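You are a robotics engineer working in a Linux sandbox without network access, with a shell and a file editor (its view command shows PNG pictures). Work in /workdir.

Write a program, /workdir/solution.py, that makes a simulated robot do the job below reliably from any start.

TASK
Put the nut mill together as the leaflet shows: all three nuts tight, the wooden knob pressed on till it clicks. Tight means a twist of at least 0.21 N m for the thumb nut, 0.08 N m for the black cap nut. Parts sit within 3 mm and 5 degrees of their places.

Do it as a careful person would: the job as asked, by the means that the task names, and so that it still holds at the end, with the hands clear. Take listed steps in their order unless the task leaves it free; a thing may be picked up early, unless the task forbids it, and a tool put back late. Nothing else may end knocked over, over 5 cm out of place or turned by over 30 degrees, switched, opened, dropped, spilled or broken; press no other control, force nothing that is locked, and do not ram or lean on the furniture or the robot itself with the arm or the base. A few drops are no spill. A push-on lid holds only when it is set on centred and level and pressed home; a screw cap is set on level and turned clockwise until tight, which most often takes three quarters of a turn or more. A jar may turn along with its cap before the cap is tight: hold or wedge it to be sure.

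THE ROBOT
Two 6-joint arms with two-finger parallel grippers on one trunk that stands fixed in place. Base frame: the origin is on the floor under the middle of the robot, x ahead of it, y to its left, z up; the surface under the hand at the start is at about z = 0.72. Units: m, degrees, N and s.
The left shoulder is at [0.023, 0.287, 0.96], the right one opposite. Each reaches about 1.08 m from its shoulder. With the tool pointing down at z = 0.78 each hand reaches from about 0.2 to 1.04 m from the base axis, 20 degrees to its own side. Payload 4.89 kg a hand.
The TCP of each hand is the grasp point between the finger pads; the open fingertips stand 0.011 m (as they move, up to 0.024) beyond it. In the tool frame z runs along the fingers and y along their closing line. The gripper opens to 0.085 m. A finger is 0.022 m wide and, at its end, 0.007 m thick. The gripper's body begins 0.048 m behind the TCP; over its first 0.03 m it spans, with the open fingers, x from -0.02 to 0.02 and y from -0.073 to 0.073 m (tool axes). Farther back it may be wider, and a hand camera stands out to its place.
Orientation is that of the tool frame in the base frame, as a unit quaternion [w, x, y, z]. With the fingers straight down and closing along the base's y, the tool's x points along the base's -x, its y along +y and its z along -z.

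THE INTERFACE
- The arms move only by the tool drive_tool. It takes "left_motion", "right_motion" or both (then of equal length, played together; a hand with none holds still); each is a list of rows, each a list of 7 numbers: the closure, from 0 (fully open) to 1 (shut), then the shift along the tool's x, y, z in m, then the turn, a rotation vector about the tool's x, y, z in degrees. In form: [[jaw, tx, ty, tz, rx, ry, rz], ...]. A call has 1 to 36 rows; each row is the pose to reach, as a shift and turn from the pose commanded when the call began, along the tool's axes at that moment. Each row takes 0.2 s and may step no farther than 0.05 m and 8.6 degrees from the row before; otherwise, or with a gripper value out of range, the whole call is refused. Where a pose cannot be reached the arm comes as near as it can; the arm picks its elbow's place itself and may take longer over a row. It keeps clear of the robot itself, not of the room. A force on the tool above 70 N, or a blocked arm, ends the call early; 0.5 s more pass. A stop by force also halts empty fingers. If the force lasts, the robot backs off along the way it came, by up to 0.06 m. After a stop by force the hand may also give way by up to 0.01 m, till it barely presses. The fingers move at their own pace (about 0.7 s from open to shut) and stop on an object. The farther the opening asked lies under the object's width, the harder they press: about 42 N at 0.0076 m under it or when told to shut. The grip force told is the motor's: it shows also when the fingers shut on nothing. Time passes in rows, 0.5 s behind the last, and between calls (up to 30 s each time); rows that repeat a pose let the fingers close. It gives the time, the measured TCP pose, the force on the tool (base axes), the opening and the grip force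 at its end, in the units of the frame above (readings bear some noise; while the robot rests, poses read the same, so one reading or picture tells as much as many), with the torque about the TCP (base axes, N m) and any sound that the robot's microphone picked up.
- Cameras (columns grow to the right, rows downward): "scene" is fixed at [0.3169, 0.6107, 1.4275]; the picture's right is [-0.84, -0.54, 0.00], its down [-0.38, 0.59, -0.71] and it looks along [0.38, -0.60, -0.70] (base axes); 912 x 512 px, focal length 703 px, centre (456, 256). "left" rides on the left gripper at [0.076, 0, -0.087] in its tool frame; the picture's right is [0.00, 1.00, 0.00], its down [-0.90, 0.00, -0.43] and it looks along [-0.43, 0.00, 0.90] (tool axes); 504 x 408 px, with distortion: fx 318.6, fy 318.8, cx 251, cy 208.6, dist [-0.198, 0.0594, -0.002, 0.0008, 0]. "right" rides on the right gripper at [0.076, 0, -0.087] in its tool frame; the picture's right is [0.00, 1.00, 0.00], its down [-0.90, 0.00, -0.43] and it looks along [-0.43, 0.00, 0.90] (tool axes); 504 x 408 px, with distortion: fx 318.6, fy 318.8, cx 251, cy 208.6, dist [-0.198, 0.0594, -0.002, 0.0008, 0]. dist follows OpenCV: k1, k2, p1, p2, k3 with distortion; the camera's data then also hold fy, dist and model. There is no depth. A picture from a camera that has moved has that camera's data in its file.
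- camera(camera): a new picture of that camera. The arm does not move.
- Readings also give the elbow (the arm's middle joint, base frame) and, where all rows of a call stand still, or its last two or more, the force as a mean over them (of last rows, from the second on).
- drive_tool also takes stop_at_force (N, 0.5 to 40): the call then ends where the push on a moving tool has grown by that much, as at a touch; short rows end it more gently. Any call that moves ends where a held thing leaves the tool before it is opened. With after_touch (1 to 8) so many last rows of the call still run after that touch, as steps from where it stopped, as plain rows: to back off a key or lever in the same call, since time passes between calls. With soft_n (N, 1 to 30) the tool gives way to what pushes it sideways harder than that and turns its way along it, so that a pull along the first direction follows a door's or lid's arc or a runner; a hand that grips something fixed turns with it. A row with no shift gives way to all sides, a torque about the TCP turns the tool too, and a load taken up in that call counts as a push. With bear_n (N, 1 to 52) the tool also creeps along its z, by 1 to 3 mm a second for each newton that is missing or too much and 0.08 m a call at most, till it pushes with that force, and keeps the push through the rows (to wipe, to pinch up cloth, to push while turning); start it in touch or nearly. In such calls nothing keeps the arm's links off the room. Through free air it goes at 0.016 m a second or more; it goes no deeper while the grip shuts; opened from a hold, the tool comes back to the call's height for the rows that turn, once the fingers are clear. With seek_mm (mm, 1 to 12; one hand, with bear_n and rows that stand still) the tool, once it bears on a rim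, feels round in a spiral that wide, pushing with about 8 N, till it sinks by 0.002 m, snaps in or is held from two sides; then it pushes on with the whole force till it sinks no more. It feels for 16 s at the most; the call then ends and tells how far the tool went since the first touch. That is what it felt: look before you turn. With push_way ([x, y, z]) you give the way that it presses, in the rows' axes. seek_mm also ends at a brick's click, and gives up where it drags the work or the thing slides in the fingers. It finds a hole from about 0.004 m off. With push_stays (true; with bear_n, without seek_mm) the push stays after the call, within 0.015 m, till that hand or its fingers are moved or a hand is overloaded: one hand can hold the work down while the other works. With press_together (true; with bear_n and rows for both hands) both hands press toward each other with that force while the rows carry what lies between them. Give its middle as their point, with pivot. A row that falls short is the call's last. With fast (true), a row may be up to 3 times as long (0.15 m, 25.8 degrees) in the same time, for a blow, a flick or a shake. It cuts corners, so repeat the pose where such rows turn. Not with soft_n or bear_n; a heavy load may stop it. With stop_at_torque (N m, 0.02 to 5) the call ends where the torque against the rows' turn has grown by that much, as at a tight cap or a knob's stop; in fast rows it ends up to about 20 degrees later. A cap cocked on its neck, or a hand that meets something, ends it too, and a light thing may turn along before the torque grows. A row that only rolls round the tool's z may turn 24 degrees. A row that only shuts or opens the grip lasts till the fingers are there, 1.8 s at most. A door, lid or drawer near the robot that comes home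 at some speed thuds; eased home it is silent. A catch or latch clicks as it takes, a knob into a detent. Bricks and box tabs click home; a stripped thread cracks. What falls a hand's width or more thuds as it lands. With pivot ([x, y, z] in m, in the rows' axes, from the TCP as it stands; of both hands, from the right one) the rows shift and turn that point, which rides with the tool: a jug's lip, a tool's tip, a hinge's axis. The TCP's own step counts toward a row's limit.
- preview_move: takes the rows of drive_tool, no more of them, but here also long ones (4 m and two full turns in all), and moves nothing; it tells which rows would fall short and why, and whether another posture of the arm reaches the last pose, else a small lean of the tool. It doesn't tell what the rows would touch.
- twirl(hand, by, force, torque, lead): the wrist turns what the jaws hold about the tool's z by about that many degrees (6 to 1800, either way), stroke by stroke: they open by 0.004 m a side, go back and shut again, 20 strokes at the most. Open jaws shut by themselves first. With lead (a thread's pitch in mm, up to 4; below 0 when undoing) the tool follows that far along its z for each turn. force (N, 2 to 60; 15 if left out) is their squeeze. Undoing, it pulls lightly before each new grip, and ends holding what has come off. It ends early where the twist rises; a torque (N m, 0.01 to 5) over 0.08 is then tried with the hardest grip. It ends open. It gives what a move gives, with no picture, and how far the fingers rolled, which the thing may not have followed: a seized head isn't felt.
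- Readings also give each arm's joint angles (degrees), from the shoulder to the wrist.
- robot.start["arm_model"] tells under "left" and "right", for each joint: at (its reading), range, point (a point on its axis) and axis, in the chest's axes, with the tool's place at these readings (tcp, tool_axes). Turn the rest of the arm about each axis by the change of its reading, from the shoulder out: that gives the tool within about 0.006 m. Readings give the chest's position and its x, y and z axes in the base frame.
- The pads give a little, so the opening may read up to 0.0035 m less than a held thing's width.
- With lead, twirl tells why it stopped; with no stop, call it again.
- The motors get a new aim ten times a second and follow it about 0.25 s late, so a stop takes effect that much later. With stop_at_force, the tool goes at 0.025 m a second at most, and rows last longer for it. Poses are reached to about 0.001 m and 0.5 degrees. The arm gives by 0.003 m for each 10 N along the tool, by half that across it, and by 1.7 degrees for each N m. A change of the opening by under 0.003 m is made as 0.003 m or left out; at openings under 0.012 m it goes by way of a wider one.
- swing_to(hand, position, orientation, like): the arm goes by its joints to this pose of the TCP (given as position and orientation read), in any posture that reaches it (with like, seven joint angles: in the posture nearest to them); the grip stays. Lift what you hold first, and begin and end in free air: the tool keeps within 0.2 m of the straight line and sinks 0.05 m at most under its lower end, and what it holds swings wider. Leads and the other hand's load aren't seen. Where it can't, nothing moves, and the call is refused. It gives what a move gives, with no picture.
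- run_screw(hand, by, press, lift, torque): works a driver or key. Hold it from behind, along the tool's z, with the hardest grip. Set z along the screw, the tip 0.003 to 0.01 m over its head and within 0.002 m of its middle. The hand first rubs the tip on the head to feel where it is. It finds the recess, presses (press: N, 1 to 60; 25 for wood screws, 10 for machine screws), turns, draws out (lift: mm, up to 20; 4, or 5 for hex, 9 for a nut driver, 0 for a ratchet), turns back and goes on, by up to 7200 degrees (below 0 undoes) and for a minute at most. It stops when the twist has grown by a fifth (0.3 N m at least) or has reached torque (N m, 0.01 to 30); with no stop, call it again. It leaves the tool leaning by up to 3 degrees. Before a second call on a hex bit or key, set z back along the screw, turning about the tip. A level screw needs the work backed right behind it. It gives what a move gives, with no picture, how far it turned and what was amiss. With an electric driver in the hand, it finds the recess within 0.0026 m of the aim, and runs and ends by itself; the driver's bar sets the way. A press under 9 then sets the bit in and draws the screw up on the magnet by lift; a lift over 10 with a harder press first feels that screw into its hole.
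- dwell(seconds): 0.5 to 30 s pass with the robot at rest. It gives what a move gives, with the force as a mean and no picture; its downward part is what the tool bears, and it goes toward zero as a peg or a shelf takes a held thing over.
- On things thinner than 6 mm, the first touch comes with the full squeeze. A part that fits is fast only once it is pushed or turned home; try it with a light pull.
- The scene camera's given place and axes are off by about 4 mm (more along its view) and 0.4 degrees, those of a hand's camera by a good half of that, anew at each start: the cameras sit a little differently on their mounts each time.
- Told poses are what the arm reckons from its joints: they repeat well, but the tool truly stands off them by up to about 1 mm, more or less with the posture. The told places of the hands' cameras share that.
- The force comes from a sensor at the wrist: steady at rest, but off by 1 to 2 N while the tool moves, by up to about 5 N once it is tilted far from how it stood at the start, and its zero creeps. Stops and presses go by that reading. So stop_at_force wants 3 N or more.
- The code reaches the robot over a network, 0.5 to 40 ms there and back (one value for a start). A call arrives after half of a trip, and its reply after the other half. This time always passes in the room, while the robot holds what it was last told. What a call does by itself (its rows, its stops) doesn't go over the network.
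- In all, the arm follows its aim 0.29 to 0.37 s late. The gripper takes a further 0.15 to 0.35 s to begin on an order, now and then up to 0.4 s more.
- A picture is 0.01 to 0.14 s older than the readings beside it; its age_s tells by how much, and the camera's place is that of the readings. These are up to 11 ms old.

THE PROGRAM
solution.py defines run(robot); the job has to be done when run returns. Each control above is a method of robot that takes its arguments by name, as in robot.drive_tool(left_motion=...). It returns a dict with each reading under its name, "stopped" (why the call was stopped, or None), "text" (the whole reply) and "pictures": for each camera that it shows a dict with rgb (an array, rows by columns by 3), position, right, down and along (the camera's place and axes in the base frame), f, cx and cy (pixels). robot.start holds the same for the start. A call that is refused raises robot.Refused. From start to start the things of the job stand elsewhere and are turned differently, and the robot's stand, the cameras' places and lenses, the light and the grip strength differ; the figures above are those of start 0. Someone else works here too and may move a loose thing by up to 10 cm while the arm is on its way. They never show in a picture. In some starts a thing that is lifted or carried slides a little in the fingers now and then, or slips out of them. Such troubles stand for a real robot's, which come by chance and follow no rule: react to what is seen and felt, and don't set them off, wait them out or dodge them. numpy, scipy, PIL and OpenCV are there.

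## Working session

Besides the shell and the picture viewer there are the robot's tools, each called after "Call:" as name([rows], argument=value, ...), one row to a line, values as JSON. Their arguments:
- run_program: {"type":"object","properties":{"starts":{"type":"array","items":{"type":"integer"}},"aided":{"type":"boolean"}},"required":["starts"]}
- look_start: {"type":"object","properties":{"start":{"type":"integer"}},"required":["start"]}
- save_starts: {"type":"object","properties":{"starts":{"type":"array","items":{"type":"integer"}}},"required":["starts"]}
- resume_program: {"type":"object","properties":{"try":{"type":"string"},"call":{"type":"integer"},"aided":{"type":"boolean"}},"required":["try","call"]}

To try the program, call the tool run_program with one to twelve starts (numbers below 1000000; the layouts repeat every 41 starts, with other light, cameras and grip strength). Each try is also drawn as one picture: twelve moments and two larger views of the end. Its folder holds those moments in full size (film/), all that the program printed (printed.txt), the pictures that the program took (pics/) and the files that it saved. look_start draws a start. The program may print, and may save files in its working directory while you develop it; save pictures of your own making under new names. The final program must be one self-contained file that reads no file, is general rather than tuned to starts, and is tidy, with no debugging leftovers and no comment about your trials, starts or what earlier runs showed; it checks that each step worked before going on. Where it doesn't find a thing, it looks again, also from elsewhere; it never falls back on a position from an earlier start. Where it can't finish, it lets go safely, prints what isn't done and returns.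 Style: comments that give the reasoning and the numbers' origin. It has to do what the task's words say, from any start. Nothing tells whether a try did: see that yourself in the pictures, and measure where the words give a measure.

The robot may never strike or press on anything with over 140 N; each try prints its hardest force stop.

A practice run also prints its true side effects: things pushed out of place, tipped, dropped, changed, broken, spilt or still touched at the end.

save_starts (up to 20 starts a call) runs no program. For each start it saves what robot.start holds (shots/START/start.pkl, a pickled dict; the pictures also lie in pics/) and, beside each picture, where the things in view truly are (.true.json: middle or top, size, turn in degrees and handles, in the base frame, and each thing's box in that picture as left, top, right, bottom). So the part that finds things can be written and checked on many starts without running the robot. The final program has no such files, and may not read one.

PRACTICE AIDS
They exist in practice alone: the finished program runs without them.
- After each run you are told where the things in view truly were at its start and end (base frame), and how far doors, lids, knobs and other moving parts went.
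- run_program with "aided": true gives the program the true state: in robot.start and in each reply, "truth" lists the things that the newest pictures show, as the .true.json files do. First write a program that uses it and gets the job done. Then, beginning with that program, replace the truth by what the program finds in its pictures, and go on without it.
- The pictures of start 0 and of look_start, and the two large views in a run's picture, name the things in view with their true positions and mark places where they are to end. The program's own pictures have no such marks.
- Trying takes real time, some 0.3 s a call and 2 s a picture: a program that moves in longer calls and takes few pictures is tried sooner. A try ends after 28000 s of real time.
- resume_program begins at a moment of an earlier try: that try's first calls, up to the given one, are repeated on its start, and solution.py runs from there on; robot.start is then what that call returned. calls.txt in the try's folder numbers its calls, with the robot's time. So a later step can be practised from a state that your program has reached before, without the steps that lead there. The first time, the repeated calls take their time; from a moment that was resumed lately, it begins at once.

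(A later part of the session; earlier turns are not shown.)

```bash
cd /workdir && wc -l src/*.py && cat src/90_job.py
```

```text
   357 src/10_solids.py
    84 src/20_shapes.py
   261 src/30_vision.py
   257 src/35_search.py
   133 src/40_arms.py
   129 src/50_room.py
   159 src/60_grips.py
   232 src/70_bench.py
   314 src/80_handling.py
   351 src/90_job.py
  2277 total


# ---------------------------------------------------------------- working on parts that are in the mill

def easiest(bench, arms, options, gaps, things):
    """Arms with options that they can carry out, the easiest first. An option is a list of tool poses."""
    costs = np.array([strain(arm.side, options, gaps, things).max(1) for arm in arms])
    for side, k in zip(*np.unravel_index(np.argsort(costs, axis=None)[:np.isfinite(costs).sum()], costs.shape)):
        yield arms[side], options[k]


def go_to_easiest(bench, options, gaps, things):
    """Brings a hand to the first pose of the easiest option; gives the arm and the option."""
    for arm, poses in itertools.islice(easiest(bench, bench.arms, np.array(options), gaps, things), 20):
        if bench.try_to_go(arm, poses[0], gaps[0]):
            return arm, poses
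    raise Trouble("neither hand gets there")


# Tool poses, seen from the tip of the shut fingers.
POKES = [turn(Z, toward) @ turn(Y, lean) @ turn(Z, roll - toward) @ DOWN @ shift(z=-fingertip(0))
         for lean in (0, 15, 30) for toward in range(0, 360, 45 if lean else 360) for roll in range(0, 360, 45)]


def from_above(width):
    """Grips across something upright, seen from the floor that it stands on; the pads' lower corners stay 2.5 mm over that."""
    return [shift(z=(2.5 + 11 * np.sin(np.radians(abs(lean)))) * MM) @ turn(Y, lean) @ DOWN @ shift(z=-fingertip(width))
            for lean in (0, 15, -15, 30, -30)]


# ---------------------------------------------------------------- the drawer

DRAWER_HOME = shift(0, -5.5 * MM, 10 * MM)
LANE = Shape("drawer's lane", [box(-60, 60, -200, -60, 9, 70), box(-25, 25, -225, -190, 20, 70)], 20)


def drawer_pose(inside, lift, dip=0):
    """The drawer in the mill's frame with its back so many mm inside the opening and over its floor, dipped by some degrees."""
    return shift(0, (inside - 59.8) * MM, (10 + lift) * MM) @ turn(X, -dip) @ shift(y=-54 * MM)


def insert_drawer(bench):
    """Puts the drawer in as far as the finger inside it allows: then it is more than half in and can't tip out."""
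    drawer, mill = bench.part(DRAWER), bench.mill
    lane = Thing(LANE, mill.pose)
    for part in bench.loose(drawer):
        if clearance(skin_balls(part), [lane], table=-np.inf) < 0:
            clear_away(bench, part, [lane])
    bench.locate(drawer)
    # It has 4.4 mm of play in height. It enters with its back dipped, which keeps its front above the boards' pegs.
    way = np.array([drawer_pose(-10, 20, 4), drawer_pose(-10, 1.8, 4), drawer_pose(16, 1.8, 4), drawer_pose(36, 2.2),
                    drawer_pose(64, 1.5)])
    arm = take(bench, drawer, (mill.pose @ way)[None], [lane]).arm
    insert(bench, arm, mill, way, 4 * MM)
    let_go(bench, arm)
    drawer.pose = mill.pose @ drawer_pose(64, 0)
    bench.mounted.append(drawer)


def fit_drawer(bench):
    drawer, mill = bench.part(DRAWER), bench.mill
    if drawer not in bench.mounted:
        insert_drawer(bench)
    # The knob's end is 86 mm before the drawer's middle; the shut fingers are up to 14 mm thick on that side.
    start, end = (apply(inverse(mill.pose), drawer.pose[:3, 3])[1] - 0.112, DRAWER_HOME[1, 3] - 0.1)
    options = [[mill.pose @ shift(0, y, 0.029) @ poke for y in (start, end)] for poke in POKES]
    arm, (first, last) = go_to_easiest(bench, options, (0,), bench.obstacles(drawer))
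    inward = mill.pose[:3, 1]
    arm.move(frame(0.012 * inward) @ last, step=2 * MM, stop_at_force=5)
    arm.move(frame(-0.015 * inward) @ arm.aim)
    drawer.pose = mill.pose @ DRAWER_HOME
    view = bench.look_at(arm, apply(drawer.pose, (0, -0.06, 0.03)), 0.25, aslant(unit(inward - 2 * Z), 0))
    bench.refit_mill(view)
    shifted = [shift(*(-out * MM * inward)) @ drawer.pose for out in range(0, 50, 5)]
    drawer.pose, score = max((fit(DRAWER, pose, [view], (0.5, 4, 0.05, 0.05, 0.05, 0.5), [mill], at=pose) for pose in shifted),
                             key=lambda pair: pair[1])
    if score < 0.15:
        bench.mounted.remove(drawer)
    if score < 0.15 or apart(drawer.pose, mill.pose @ DRAWER_HOME)[0] > 2 * MM:
        raise Trouble("the drawer isn't shut")


# ---------------------------------------------------------------- the nuts

PITCH = 1.25 * MM
NUT_WIDTH, NUT_OPENING = 0.0296, 0.038

# `grip` is the tool's pose at the start of a stroke, seen from the nut's seat; `span` the degrees that a stroke may have.
Twirl = collections.namedtuple("Twirl", "speed arm grip span step")


def best_twirl(arms, centre, things, other=None):
    """The arm and the grip that turn an upright nut fastest. `other`: the balls of the other arm, if it is near."""
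    best = None
    for k, grip in enumerate(from_above(NUT_WIDTH)):
        # The robot allows 24 degrees a row for a roll about the tool's own axis, and 8.6 for any other turn.
        step, poses = 8 if k else 22, np.array([turn(Z, -angle) @ grip for angle in range(0, 360, 10)])
        for arm in arms:
            tools = frame(centre) @ poses
            usable = np.isfinite(strain(arm.side, tools, (NUT_OPENING, NUT_WIDTH), things))
            usable &= posture(arm.side, tools @ STANDOFF)[0] > 2
            if other is not None:
                usable &= [gap_between(balls, other) > 15 * MM for balls in arm_balls(arm.side, tools, NUT_OPENING)]
            for first in np.flatnonzero(usable & ~np.roll(usable, 1)):
                span = 10 * (np.argmin(np.roll(usable, -first)) - 1)
                speed = span / (0.4 * span / step + 5)  # there and back at 0.2 s a row, and 5 s for the jaws
                if span >= 30 and (not best or speed > best.speed):
                    best = Twirl(speed, arm, poses[first], span, step)
        if best and best.span > 200:
            break
    return best


class Spanner:
    """A hand round a nut. Angles count clockwise from the start of the stroke."""

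    def __init__(self, bench, twirl, nut, seat, angle=0, lead=PITCH):
        """Puts the open jaws round the nut, whose seat is so many mm high."""
        if not twirl:
            raise Trouble(f"neither hand can turn the {nut.shape.name}")
        self.arm, self.twirl, self.angle, self.lead = twirl.arm, twirl, angle, lead
        self.centre = np.r_[nut.pose[:2, 3], bench.mill.pose[2, 3] + seat * MM]
        bench.go(self.arm, self.pose(angle) @ STANDOFF, NUT_OPENING)
        bench.refit_mill(self.arm.look())
        self.centre[:2] = nut.pose[:2, 3]
        close_in(self.arm, self.pose(angle))

    def pose(self, angle):
        # Each stroke follows the thread down to the same height; the pads are long enough for the nut at any height.
        return frame(self.centre + Z * self.lead * (self.twirl.span - angle) / 360) @ turn(Z, -angle) @ self.twirl.grip

    def turn_to(self, angle, **options):
        angle = np.clip(angle, 0, self.twirl.span)
        angles = np.linspace(self.angle, angle, 2 + int(abs(angle - self.angle) / self.twirl.step))
        stopped = self.arm.drive([self.pose(each) for each in angles[1:]], **options)
        self.angle = (15 - heading(self.arm.aim @ inverse(self.twirl.grip))) % 360 - 15 if stopped else angle
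        return stopped

    def grip(self):
        self.arm.set_jaws(0)
        return holds(self.arm, NUT_WIDTH)

    def release(self):
        self.arm.set_jaws(NUT_OPENING)

    def twist(self):
        return self.arm.twist(self.centre)

    def stroke(self, torque):
        """Turns to the end of the stroke or until the twist has grown by `torque`: briskly while the nut runs
        free, then in steps of 3 degrees. Gives the twist that falls away as the jaws open."""
        idle, wary = self.twist(), 0
        while self.angle < self.twirl.span - 1 and self.twist() - idle < torque:
            if wary:
                self.turn_to(self.angle + 3)
                wary -= self.twist() - idle < 0.05
            else:
                wary = 5 if self.turn_to(self.twirl.span, stop_at_torque=0.08) else 0
        loaded = self.twist()
        self.release()
        return loaded - self.twist()


def tighten(bench, twirl, nut, seat, least):
    """Screws a nut down to its seat (mm high) and to well over the least twist (N m) that counts as tight."""
    spanner, turned = Spanner(bench, twirl, nut, seat), 0
    while turned < 12 * 360:  # the threads have under 8 turns
        if not spanner.grip():
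            bench.mounted.remove(nut)
            nut.score = 0.0
            raise Trouble(f"the {nut.shape.name} has come off")
        twist = spanner.stroke(least + 0.09)  # the reading is good to about 0.03 N m
        if twist > least + 0.05:
            break
        turned += max(spanner.angle, 60)
        spanner.turn_to(0)
    else:
        raise Trouble(f"the {nut.shape.name} doesn't get tight")
    back_off(spanner.arm)
    nut.pose[2, 3] = spanner.centre[2]
    height = height_above(bench, nut, nut.pose, spanner.arm.look())
    if height is not None and height > 2.5 * MM:
        raise Trouble(f"the {nut.shape.name} is stuck on its thread")


def fit_thumb_nut(bench, index, x):
    nut = bench.part(NUT, index)
    mount(bench, nut, 161, 169, 2.5, x)  # it slides down the stud to where the thread begins
    centre = apply(bench.mill.pose, (x * MM, 0, 0.154))
    tighten(bench, best_twirl(bench.arms, centre, bench.obstacles(nut)), nut, 154, 0.21)


# ---------------------------------------------------------------- the crank, its cap nut and its knob

def square_shaft(bench):
    """Turns the shaft's square parallel to the mill. The jaws do that as they shut on it, unless they meet two
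    corners; then they try again at another angle."""
    shaft, floor = bench.part(SHAFT), bench.mill.pose @ shift(z=0.176)
    options = [[floor @ turn(Z, spin) @ grip @ STANDOFF, floor @ turn(Z, spin) @ grip, floor @ turn(Z, spin + 24) @ grip]
               for grip in from_above(8.6 * MM) for spin in range(0, 360, 90)]
    arm, (_, *poses) = go_to_easiest(bench, options, (0.022, 8.6 * MM), bench.obstacles(shaft))
    bench.refit_mill(arm.look())
    straight, askew = bench.mill.pose @ shift(z=0.176) @ inverse(floor) @ np.array(poses)
    for pose in (straight, askew):
        close_in(arm, pose)
        arm.set_jaws(0)
        squared = 7.8 * MM < arm.gap < 10 * MM  # 8.6 across the flats, 12.2 across the corners, 7.5 on the thread
        arm.drive(between(arm.aim, straight, 3 * MM))
        arm.set_jaws(0.022)
        if squared:
            return back_off(arm)
    raise Trouble("the shaft's square can't be felt")


def fit_crank(bench):
    square_shaft(bench)
    mount(bench, bench.part(CRANK), 176, SHAFT_TOP)


def find_crank(bench):
    """Looks which way the crank points; gives the degrees from the mill's x, counter-clockwise."""
    crank, hub = bench.part(CRANK), bench.mill.pose @ shift(z=0.176)
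    view = bench.look_at(bench.arms[0], hub[:3, 3], 0.27, aslant(-Z, 14))
    bench.refit_mill(view)
    hub = bench.mill.pose @ shift(z=0.176)
    fits = [fit(CRANK, hub @ turn(Z, yaw), [view], (0.5, 0.5, 0.05, 0.3, 3, 5), widths=(6, 3, 1.5, 0.6), at=hub @ turn(Z, yaw))
            for yaw in range(0, 360, 6)]
    crank.pose = max(fits, key=lambda pair: pair[1])[0]
    refit_crank(bench, view)
    return heading(inverse(hub) @ crank.pose)


def block_crank(bench, centre, things):
    """Puts one hand's shut fingers into the crank's path, since the shaft would turn along with the cap nut.
    Gives the other hand's way to turn the nut."""
    pointing = heading(inverse(bench.mill.pose) @ bench.part(CRANK).pose)
    tools = [bench.mill.pose @ turn(Z, pointing - ahead) @ shift(0.072, 0, 0.177) @ turn(Y, lean) @ turn(Z, roll) @ DOWN
             @ shift(z=-fingertip(0)) for ahead in range(30, 331, 15) for lean in (45, 58) for roll in range(0, 360, 90)]
    options, found = np.array([[tool @ STANDOFF, tool] for tool in tools]), []
    for arm in bench.arms:
        for _, poses in itertools.islice(easiest(bench, [arm], options, (0,), bench.obstacles()), 0, 60, 3):
            twirl = best_twirl([bench.other(arm)], centre, things, arm_balls(arm.side, poses[1], 0))
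            if twirl:
                found.append((twirl, arm, poses))
    for twirl, arm, (outside, inside) in sorted(found, key=lambda option: -option[0].speed)[:10]:
        if bench.try_to_go(arm, outside, 0):
            close_in(arm, inside)
            bench.busy = arm
            return twirl
    raise Trouble("neither hand can hold the crank")


def fit_cap(bench):
    cap = bench.part(CAP)
    mount(bench, cap, 196, SHAFT_TOP, 2.5)
    find_crank(bench)
    things = bench.obstacles(cap, bench.part(CRANK))
    twirl = block_crank(bench, apply(bench.mill.pose, (0, 0, 0.188)), things)
    tighten(bench, twirl, cap, 188, 0.08)
    bench.park(twirl.arm)
    back_off(bench.busy)
    bench.busy = None


def point_crank(bench):
    """Turns the crank by its cap nut until it points along the mill's x, as in the leaflet."""
    cap, crank = bench.part(CAP), bench.part(CRANK)
    for _ in range(6):
        off = find_crank(bench)
        if abs(off) < 2.5:
            return
        twirl = best_twirl(bench.arms, cap.pose[:3, 3], bench.obstacles(cap, crank))
        spanner = Spanner(bench, twirl, cap, 188, 0 if off > 0 or not twirl else twirl.span, 0)
        start = spanner.angle
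        if spanner.grip():
            spanner.turn_to(start + off)
        spanner.release()
        back_off(spanner.arm)
        swept = about(crank.pose[:3, 3], turn(Z, start - spanner.angle))
        for part in [crank] + [part for part in bench.mounted if part.shape is KNOB]:
            part.pose = swept @ part.pose
    raise Trouble("the crank doesn't stay where it is put")


def fit_knob(bench):
    knob, crank = bench.part(KNOB), bench.part(CRANK)
    for arm in bench.arms:
        arm.sounds = arm.sounds if knob in bench.mounted else ""
    mount(bench, knob, 12, 27, 9, 85, crank)  # it needs only to stand on the pin
    if not any("click" in arm.sounds for arm in bench.arms):
        top = apply(knob.pose, (0, 0, 0.036))
        options = [[frame(top + above * Z) @ poke for above in (0.03, 0)] for poke in POKES]
        arm, (above, pressed) = go_to_easiest(bench, options, (0,), bench.obstacles(knob))
        arm.move(pressed, step=3 * MM, stop_at_force=5)
        for force in (15, 30, 42, 52):  # push fits take 5 to 45 N
            if "click" not in arm.sounds:
                arm.press(-Z, force, 8)
        arm.move(above)
        if "click" not in arm.sounds:
            raise Trouble("the knob doesn't click")


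# ---------------------------------------------------------------- the job

# The leaflet's steps in their order. Heights are in mm above the mill's underside.
STEPS = [
    ("find the parts", Bench.survey),
    ("drawer", fit_drawer),
    ("grinding ring", lambda bench: mount(bench, bench.part(RING), 80, 92)),
    ("hopper", lambda bench: mount(bench, bench.part(HOPPER), 91.5, 104)),
    ("grinding shaft", lambda bench: mount(bench, bench.part(SHAFT), SHAFT_SEAT, 126)),
    ("bridge", lambda bench: mount(bench, bench.part(BRIDGE), 146, SHAFT_TOP)),
    ("first thumb nut", lambda bench: fit_thumb_nut(bench, 0, 63)),
    ("second thumb nut", lambda bench: fit_thumb_nut(bench, 1, -63)),
    ("bush", lambda bench: mount(bench, bench.part(BUSH), 146.5, SHAFT_TOP)),
    ("collar", lambda bench: mount(bench, bench.part(COLLAR), 164, SHAFT_TOP)),
    ("crank", fit_crank),
    ("cap nut", fit_cap),
    ("crank turned for the knob", point_crank),
    ("knob", fit_knob),
    ("crank as in the leaflet", point_crank)]


def persist(bench, name, step, tries=5):
    """Does a step; after trouble it frees the hands, looks where the mill is and begins the step again."""
    for attempt in range(tries):
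        try:
            if attempt:
                recover(bench)
                if bench.mill:
                    bench.check_mill()
            step(bench)
            return True
        except Trouble as trouble:
            print(f"{name}: {trouble}")
    return False


def run(robot):
    bench = Bench(robot)
    for number, (name, step) in enumerate(STEPS):
        if not persist(bench, name, step):
            print("Not done:", ", ".join(name for name, _ in STEPS[number:]))
            with contextlib.suppress(Trouble):
                recover(bench)
            break
    else:
        print("The nut mill is put together.")
    for arm in bench.arms:
        with contextlib.suppress(Trouble):
            bench.park(arm)
```

```bash
cd /workdir && cat src/80_handling.py
```

```text
# ---------------------------------------------------------------- taking parts and putting them down

def workable(bench, part, plan):
    """Whether the arm has a clear way for every leg of the plan."""
    arm, grip, things = plan.arm, plan.grip, bench.obstacles(part)
    take, leave = plan.start @ grip.pose, plan.way @ grip.pose
    straight = between(take, take @ STANDOFF, 0.01) + between(leave[-1], leave[-1] @ STANDOFF, 0.01)
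    straight += [pose for a, b in zip(leave, leave[1:]) for pose in between(a, b, 0.01)]
    above = leave[0] if len(leave) > 1 else shift(z=0.025) @ leave[0]
    return (arm.reaches(straight) and clearance(arm_balls(arm.side, np.array(straight), grip.opening), things).min() > MM
            and bench.way(arm, take, above, grip.width, Thing(part.shape, inverse(grip.pose)), things)
            and bench.way(arm, arm.aim, take @ STANDOFF, grip.opening, None, things + [part]))


def first_workable(bench, part, choice, source, goal):
    return next((plan for plan in itertools.islice(plans(bench.arms, choice, source, goal), 30)
                 if workable(bench, part, plan)), None)


def holds(arm, width):
    """Whether the jaws have shut on something this wide; the pads give by up to 3.5 mm."""
    return max(MM, width - 4 * MM) < arm.gap < width + 3 * MM


def close_in(arm, tool):
    """Moves the open jaws round something, and stops if a finger lands on anything."""
    arm.move(tool, step=5 * MM, stop_at_force=8)
    if apart(arm.pose, tool)[0] > 3 * MM:
        raise Trouble("a finger met something")


def fit_load(arm, view, slack, change=np.eye(4), along=Z):
    """Fits the held part to the hand's own picture; gives its pose in the tool's frame and the score.

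    slack (x, y, z in mm, swing in degrees) and change count between the pads, with z toward `along`."""
    shape, pads = arm.load.shape, shift(z=fingertip(arm.gap) - 6 * MM) @ swing(Z, along)
    wobble = 2 if shape.radius > 0.045 else 0.05  # a small part is too short to show a slight tilt
    start = view.tool @ pads @ change @ inverse(pads) @ arm.load.pose
    pose, score = fit(shape, start, [view], (*slack[:3], wobble, max(wobble, slack[3]), wobble), at=view.tool @ pads)
    return inverse(view.tool) @ pose, score


def refit_load(arm, view):
    """Corrects the held part's pose. One picture hardly tells how far off a thing is, so it is only
    asked what may have happened: nothing, a slide along gravity, or a swing between the pads."""
    downs = [unit(-tool[2, :3] * (1, 0, 1)) for tool in (view.tool, arm.taken)]
    step = np.degrees(3 * MM / arm.load.shape.radius)
    moves = [fit_load(arm, view, (0.4, 0.5, 1, 2), shift(z=far * MM), down)
             for down in downs[:1 + (angle_between(*downs) > 15)] for far in range(-4, 11, 2)]
    moves += [fit_load(arm, view, (0.4, 0.5, 0.4, step), turn(Y, k * step)) for k in range(-8, 9) if abs(k * step) < 35]
    (pose, score), (moved, better) = fit_load(arm, view, (0.3, 0.5, 0.3, 0)), max(moves, key=lambda pair: pair[1])
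    if max(score, better) > 0.15:
        arm.load.pose = moved if better > 1.15 * score + 0.03 else pose


def pick(bench, part, plan):
    arm, grip = plan.arm, plan.grip
    bench.go(arm, plan.start @ grip.pose @ STANDOFF, grip.opening)
    # A last look, since someone may have moved the part. Until it is in the hand it counts as lost.
    others, view = bench.besides(part), arm.look()
    part.pose, score = fit(part.shape, plan.start, [view], (1, 1, 0.05, 0.05, 0.05, 0.05), others)
    part.score = 0.0
    if score < 0.15 or colour_match(part, [view], others) < 0.15:
        raise Trouble(f"the {part.shape.name} isn't where it was")
    close_in(arm, part.pose @ grip.pose)
    arm.set_jaws(0)
    if not holds(arm, grip.width):
        raise Trouble(f"the jaws missed the {part.shape.name}")
    bench.held, part.score = part, score
    arm.load, arm.grip, arm.taken = Thing(part.shape, inverse(arm.pose) @ part.pose), grip, arm.pose
    # The jaws may have pushed it aside, but it still rests at the same height.
    pose, score = fit_load(arm, arm.look(), (1.5, 1, 0.05, 0), along=unit(-arm.pose[2, :3] * (1, 0, 1)))
    if score > 0.15:
        arm.load.pose = pose


def carry(bench, arm, pose):
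    """Brings the held part to this pose."""
    bench.go(arm, pose @ inverse(arm.load.pose))
    if not holds(arm, arm.grip.width):
        raise Trouble(f"the {arm.load.shape.name} slipped out")


def back_off(arm):
    """Draws the fingers straight back, as far as the arm can."""
    arm.drive(itertools.takewhile(arm.reaches, between(arm.aim, arm.aim @ STANDOFF, 0.015)))


def let_go(bench, arm):
    bench.held.pose = arm.pose @ arm.load.pose
    arm.set_jaws(arm.grip.opening)
    bench.held = arm.load = None
    back_off(arm)


def put_down(bench, arm, pose):
    carry(bench, arm, shift(z=0.025) @ pose)
    arm.move(shift(z=-3 * MM) @ pose @ inverse(arm.load.pose), step=3 * MM, stop_at_force=5)
    let_go(bench, arm)


def recover(bench):
    """After trouble: puts a held part back where it was taken, and frees both hands."""
    for arm in sorted(bench.arms, key=lambda arm: arm is bench.busy):
        if arm.load and holds(arm, arm.grip.width):
            with contextlib.suppress(Trouble):
                put_down(bench, arm, bench.held.pose)
        if arm.load:
            # It has fallen, or has no way back and is set down on whatever is below.
            if holds(arm, arm.grip.width):
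                arm.move(shift(z=TABLE_Z - arm.aim[2, 3]) @ arm.aim, step=5 * MM, stop_at_force=5)
            part = bench.held
            let_go(bench, arm)
            part.pose[2, 3], part.score = TABLE_Z, 0.0
        elif apart(arm.aim, PARKED[arm.side])[0] > 5 * MM:
            if arm.opening < arm.gap - MM:
                arm.set_jaws(arm.gap + 8 * MM)
            back_off(arm)
        if bench.busy:
            bench.park(arm)
    bench.busy = None


# ---------------------------------------------------------------- making room, and changing the grip

# How far its axis leans when a round part lies on its side, from its taper.
LYING = {SHAFT: 96, KNOB: 85, BUSH: 90, COLLAR: 90, NUT: 90, CAP: 90}


def resting_places(bench, part, keep_out):
    """Poses in which the part can rest on a board with room round it: upright ones first, then by their room."""
    shape, skin = part.shape, skin_balls(Thing(part.shape, np.eye(4)))
    upright = [turn(Z, yaw) for yaw in range(0, 360 // (shape.folds or 360), 30) if shape is not SHAFT]
    lying = [turn(Z, toward) @ turn(Y, LYING[shape]) for toward in range(0, 360, 30) if shape in LYING]
    headlong = [turn(Y, 180)] if part.axis[2] < -0.7 else []  # it may need room before it can be turned over
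    grid = np.array([shift(x * MM, y * MM, BOARD_TOP) for x in range(-120, 121, 20) for y in range(-80, 81, 20)])
    others, found = bench.besides(part) + keep_out, []
    for board, stance in itertools.product(bench.besides(bench.mill, *bench.loose(), *bench.mounted), upright + lying + headlong):
        stance = frame(-np.r_[apply(stance, shape.middle)[:2], np.min(shape.skin @ stance[2, :3])]) @ stance
        feet = placed(grid @ stance, skin[apply(stance, skin[:, :3])[:, 2] < 4 * MM])
        poses = board.pose @ grid[np.all(abs(feet[..., :2]) < (0.14, 0.095), (1, 2))] @ stance
        # Lifted a little, it is clear of the board unless one of the board's pegs is in its way.
        poses = poses[clearance(placed(shift(z=6 * MM) @ poses, skin), [board], 6 * MM) > 5 * MM]
        room = clearance(placed(poses, skin[::3]), [thing for thing in others if thing is not board], 0.05, -np.inf)
        # Best is a roomy place within easy reach of both arms, but not toward the table's edge.
        x, y = poses[:, :2, 3].T
        merit = np.minimum(room, 0.04) - 0.06 * np.hypot(x - 0.5, y) - 0.25 * np.maximum(0, board.middle[0] - x)
        found += [(-round(stance[2, 2]), -merit[k], poses[k]) for k in np.argsort(-merit) if room[k] > 0.012][:1]
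    return [pose for *_, pose in sorted(found, key=lambda place: place[:2])]


def firm_grips(shape):
    return [grip for grip in grips(shape) if grip.cost < LOOSE]


def set_aside(bench, part, source, goal=None, keep_out=()):
    """Moves a part to a free place: if possible, one from where it can be taken to the goal. Tells whether it did."""
    choice, options = grips(part.shape), []
    for pose in resting_places(bench, part, list(keep_out)):
        place = station_at(part.shape, pose, source.things)
        there = next(plans(bench.arms, choice, source, place), None)
        if there:
            onward = next(plans(bench.arms, firm_grips(part.shape), place, goal), None) if goal else there
            options.append((there.cost + (onward.cost if onward else 100), place))
        if sum(cost < 100 for cost, _ in options) >= 4:
            break
    for _, place in sorted(options, key=lambda option: option[0]):
        plan = first_workable(bench, part, choice, source, place)
        if plan:
            pick(bench, part, plan)
            put_down(bench, plan.arm, plan.way[-1])
            return True
    return False


def clear_away(bench, part, keep_out):
    bench.locate(part)
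    if not set_aside(bench, part, station_at(part.shape, part.pose, bench.obstacles(part)), keep_out=keep_out):
        raise Trouble(f"the {part.shape.name} is in the way and can't be moved")


def take(bench, part, ways, keep_out=()):
    """Takes a part with a grip that can bring it along one of the ways. Gives the plan.

    If no grip suits both ends, the part is first set down some other way; if there is no room for the
    fingers, its nearest neighbour is moved."""
    for _ in range(4):
        things = bench.obstacles(part)
        source, goal = station_at(part.shape, part.pose, things), Station(ways, things)
        plan = first_workable(bench, part, firm_grips(part.shape), source, goal)
        if plan:
            pick(bench, part, plan)
            return plan
        if not set_aside(bench, part, source, goal, keep_out):
            gaps = {thing: thing.distance(skin_balls(part)[:, :3]).min() for thing in bench.loose(part)}
            if min(gaps.values(), default=1) > 0.1:
                break
            clear_away(bench, min(gaps, key=gaps.get), [*keep_out, Thing(part.shape, part.pose)])
        bench.locate(part)
    raise Trouble(f"no grip suits the {part.shape.name}")


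# ---------------------------------------------------------------- putting parts in

def slide(arm, poses, slack):
    """Moves the held part through the poses by feel. Tells whether it got within `slack` of the last one;
    if not, it is back at the first."""
    way, to_tool = unit(poses[-1][:3, 3] - poses[-2][:3, 3]), inverse(arm.load.pose)
    rows = np.array(poses + [frame(2 * MM * way) @ poses[-1]]) @ to_tool  # 2 mm more, to be sure of the seat

    def short():
        return (poses[-1] - arm.pose @ arm.load.pose)[:3, 3] @ way

    def nearest():
        return np.argmin(np.linalg.norm(rows[:, :3, 3] - arm.pose[:3, 3], axis=1))

    arm.drive(glide(arm.aim, rows[0], 4 * MM) + list(rows[1:]), stop_at_force=8)
    groped = False
    for _ in range(3):
        before = short()
        if before < slack or not holds(arm, arm.grip.width):
            break
        arm.press(way, 8, 3, seek_mm=3)
        groped = True
        if short() > before - 1.5 * MM:
            break
        # It has sunk into something: the rest of the way lies as far aside as the feeling led.
        aside = arm.pose[:3, 3] - rows[nearest(), :3, 3]
        rows = frame(aside - way * (aside @ way)) @ rows
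        arm.drive(rows[min(nearest() + 1, len(rows) - 1):], stop_at_force=8)
    if not holds(arm, arm.grip.width):
        raise Trouble(f"the {arm.load.shape.name} slipped out")
    if groped and short() < slack:
        # The hand also gets lower when the part tips in the fingers and goes down beside its place.
        refit_load(arm, arm.look())
        part = arm.pose @ arm.load.pose
        if angle_between(part[:3, 2], poses[-1][:3, 2]) > 12 or apart(part, poses[-1])[0] > slack + 5 * MM:
            slack = -np.inf
    if short() < slack:
        return True
    arm.drive(rows[nearest()::-2])
    return False


def insert(bench, arm, host, way, slack):
    """Brings the held part along a way that is given in the host's frame."""
    # A part with a key or two holes is tried a little turned, by 1 mm at its ends, if it doesn't go in.
    for skew in np.array([0, 1, -1]) * np.degrees(MM / arm.load.shape.radius):
        carry(bench, arm, host.pose @ way[0])
        view = arm.look()
        refit_load(arm, view)
        held = Thing(arm.load.shape, view.tool @ arm.load.pose)
        if host is bench.mill:
            bench.refit_mill(view, held)
        else:
            refit_crank(bench, view, held)
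        corners = host.pose @ way @ turn(Z, skew)
        if slide(arm, [pose for a, b in zip(corners, corners[1:]) for pose in between(a, b, 3 * MM)], slack):
            return
    raise Trouble(f"the {arm.load.shape.name} doesn't go in")


def refit_crank(bench, view, *screens, turns=(0, -4, 4)):
    """Corrects the crank's pose: it turns with the shaft, and sags until the cap nut is tight."""
    crank = bench.part(CRANK)
    screens = [part for part in bench.mounted if part not in (crank, bench.part(SHAFT))] + list(screens)
    starts = [about(crank.pose[:3, 3], turn(Z, angle)) @ crank.pose for angle in turns]
    pose, score = best_fit(CRANK, starts, [view], (1, 1, 0.05, 0.3, 1, 5), screens, (5, *FINE))
    if score < 0.15:
        raise Trouble("the crank isn't where it was")
    crank.pose = pose


def height_above(bench, part, seat, view):
    """How far (m) the picture shows the part above its seat, or None if it doesn't show it there."""
    pose, score = fit(part.shape, seat, [view], (0.5, 0.5, 5, 2, 2, 1), bench.besides(part), at=seat)
    return pose[2, 3] - seat[2, 3] if score > 0.15 else None


def straight_down(seat, mouth, x=0):
    """The corners (mm) of the way to a seat that is so high, for a part that first meets something at `mouth`.
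    From 24 mm above that, the camera still sees under the part."""
    return [(x, 0, z) for z in (mouth + 24, mouth + 6, seat)]


def lower_in(bench, part, host, corners, slack):
    """Takes a part, lowers it through the corners (mm, in the host's frame) and lets it go. Gives the arm and the seat.

    slack: from within so many mm it drops into place by itself, so the fingers needn't fit in all the way."""
    way = np.array([frame(np.multiply(corner, MM)) for corner in corners])
    spins = 4 if part.shape is CRANK else part.shape.folds or 24
    ends = np.array([way[0], shift(z=(slack - 1) * MM) @ way[-1]])
    plan = take(bench, part, np.array([host.pose @ ends @ turn(Z, 360 * k / spins) for k in range(spins)]))
    way = way @ frame(axes=(inverse(host.pose) @ plan.way[-1])[:3, :3])
    insert(bench, plan.arm, host, way, slack * MM)
    let_go(bench, plan.arm)
    return plan.arm, host.pose @ way[-1]


def mount(bench, part, corners, slack=4.5):
    """Lowers a part onto its seat in the mill, unless it is there, and checks that it sits there."""
    if part in bench.mounted:
        return
    bench.locate(part)
    off = apply(inverse(bench.mill.pose), part.pose[:3, 3]) / MM - corners[-1]
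    if np.linalg.norm(off[:2]) > 3.5 or abs(off[2]) > 2.5:
        arm, seat = lower_in(bench, part, bench.mill, corners, slack)
        height = height_above(bench, part, seat, arm.look())
        if height is None or height > 4.5 * MM:
            raise Trouble(f"the {part.shape.name} doesn't sit right")
        part.pose = seat
    bench.mounted.append(part)
```

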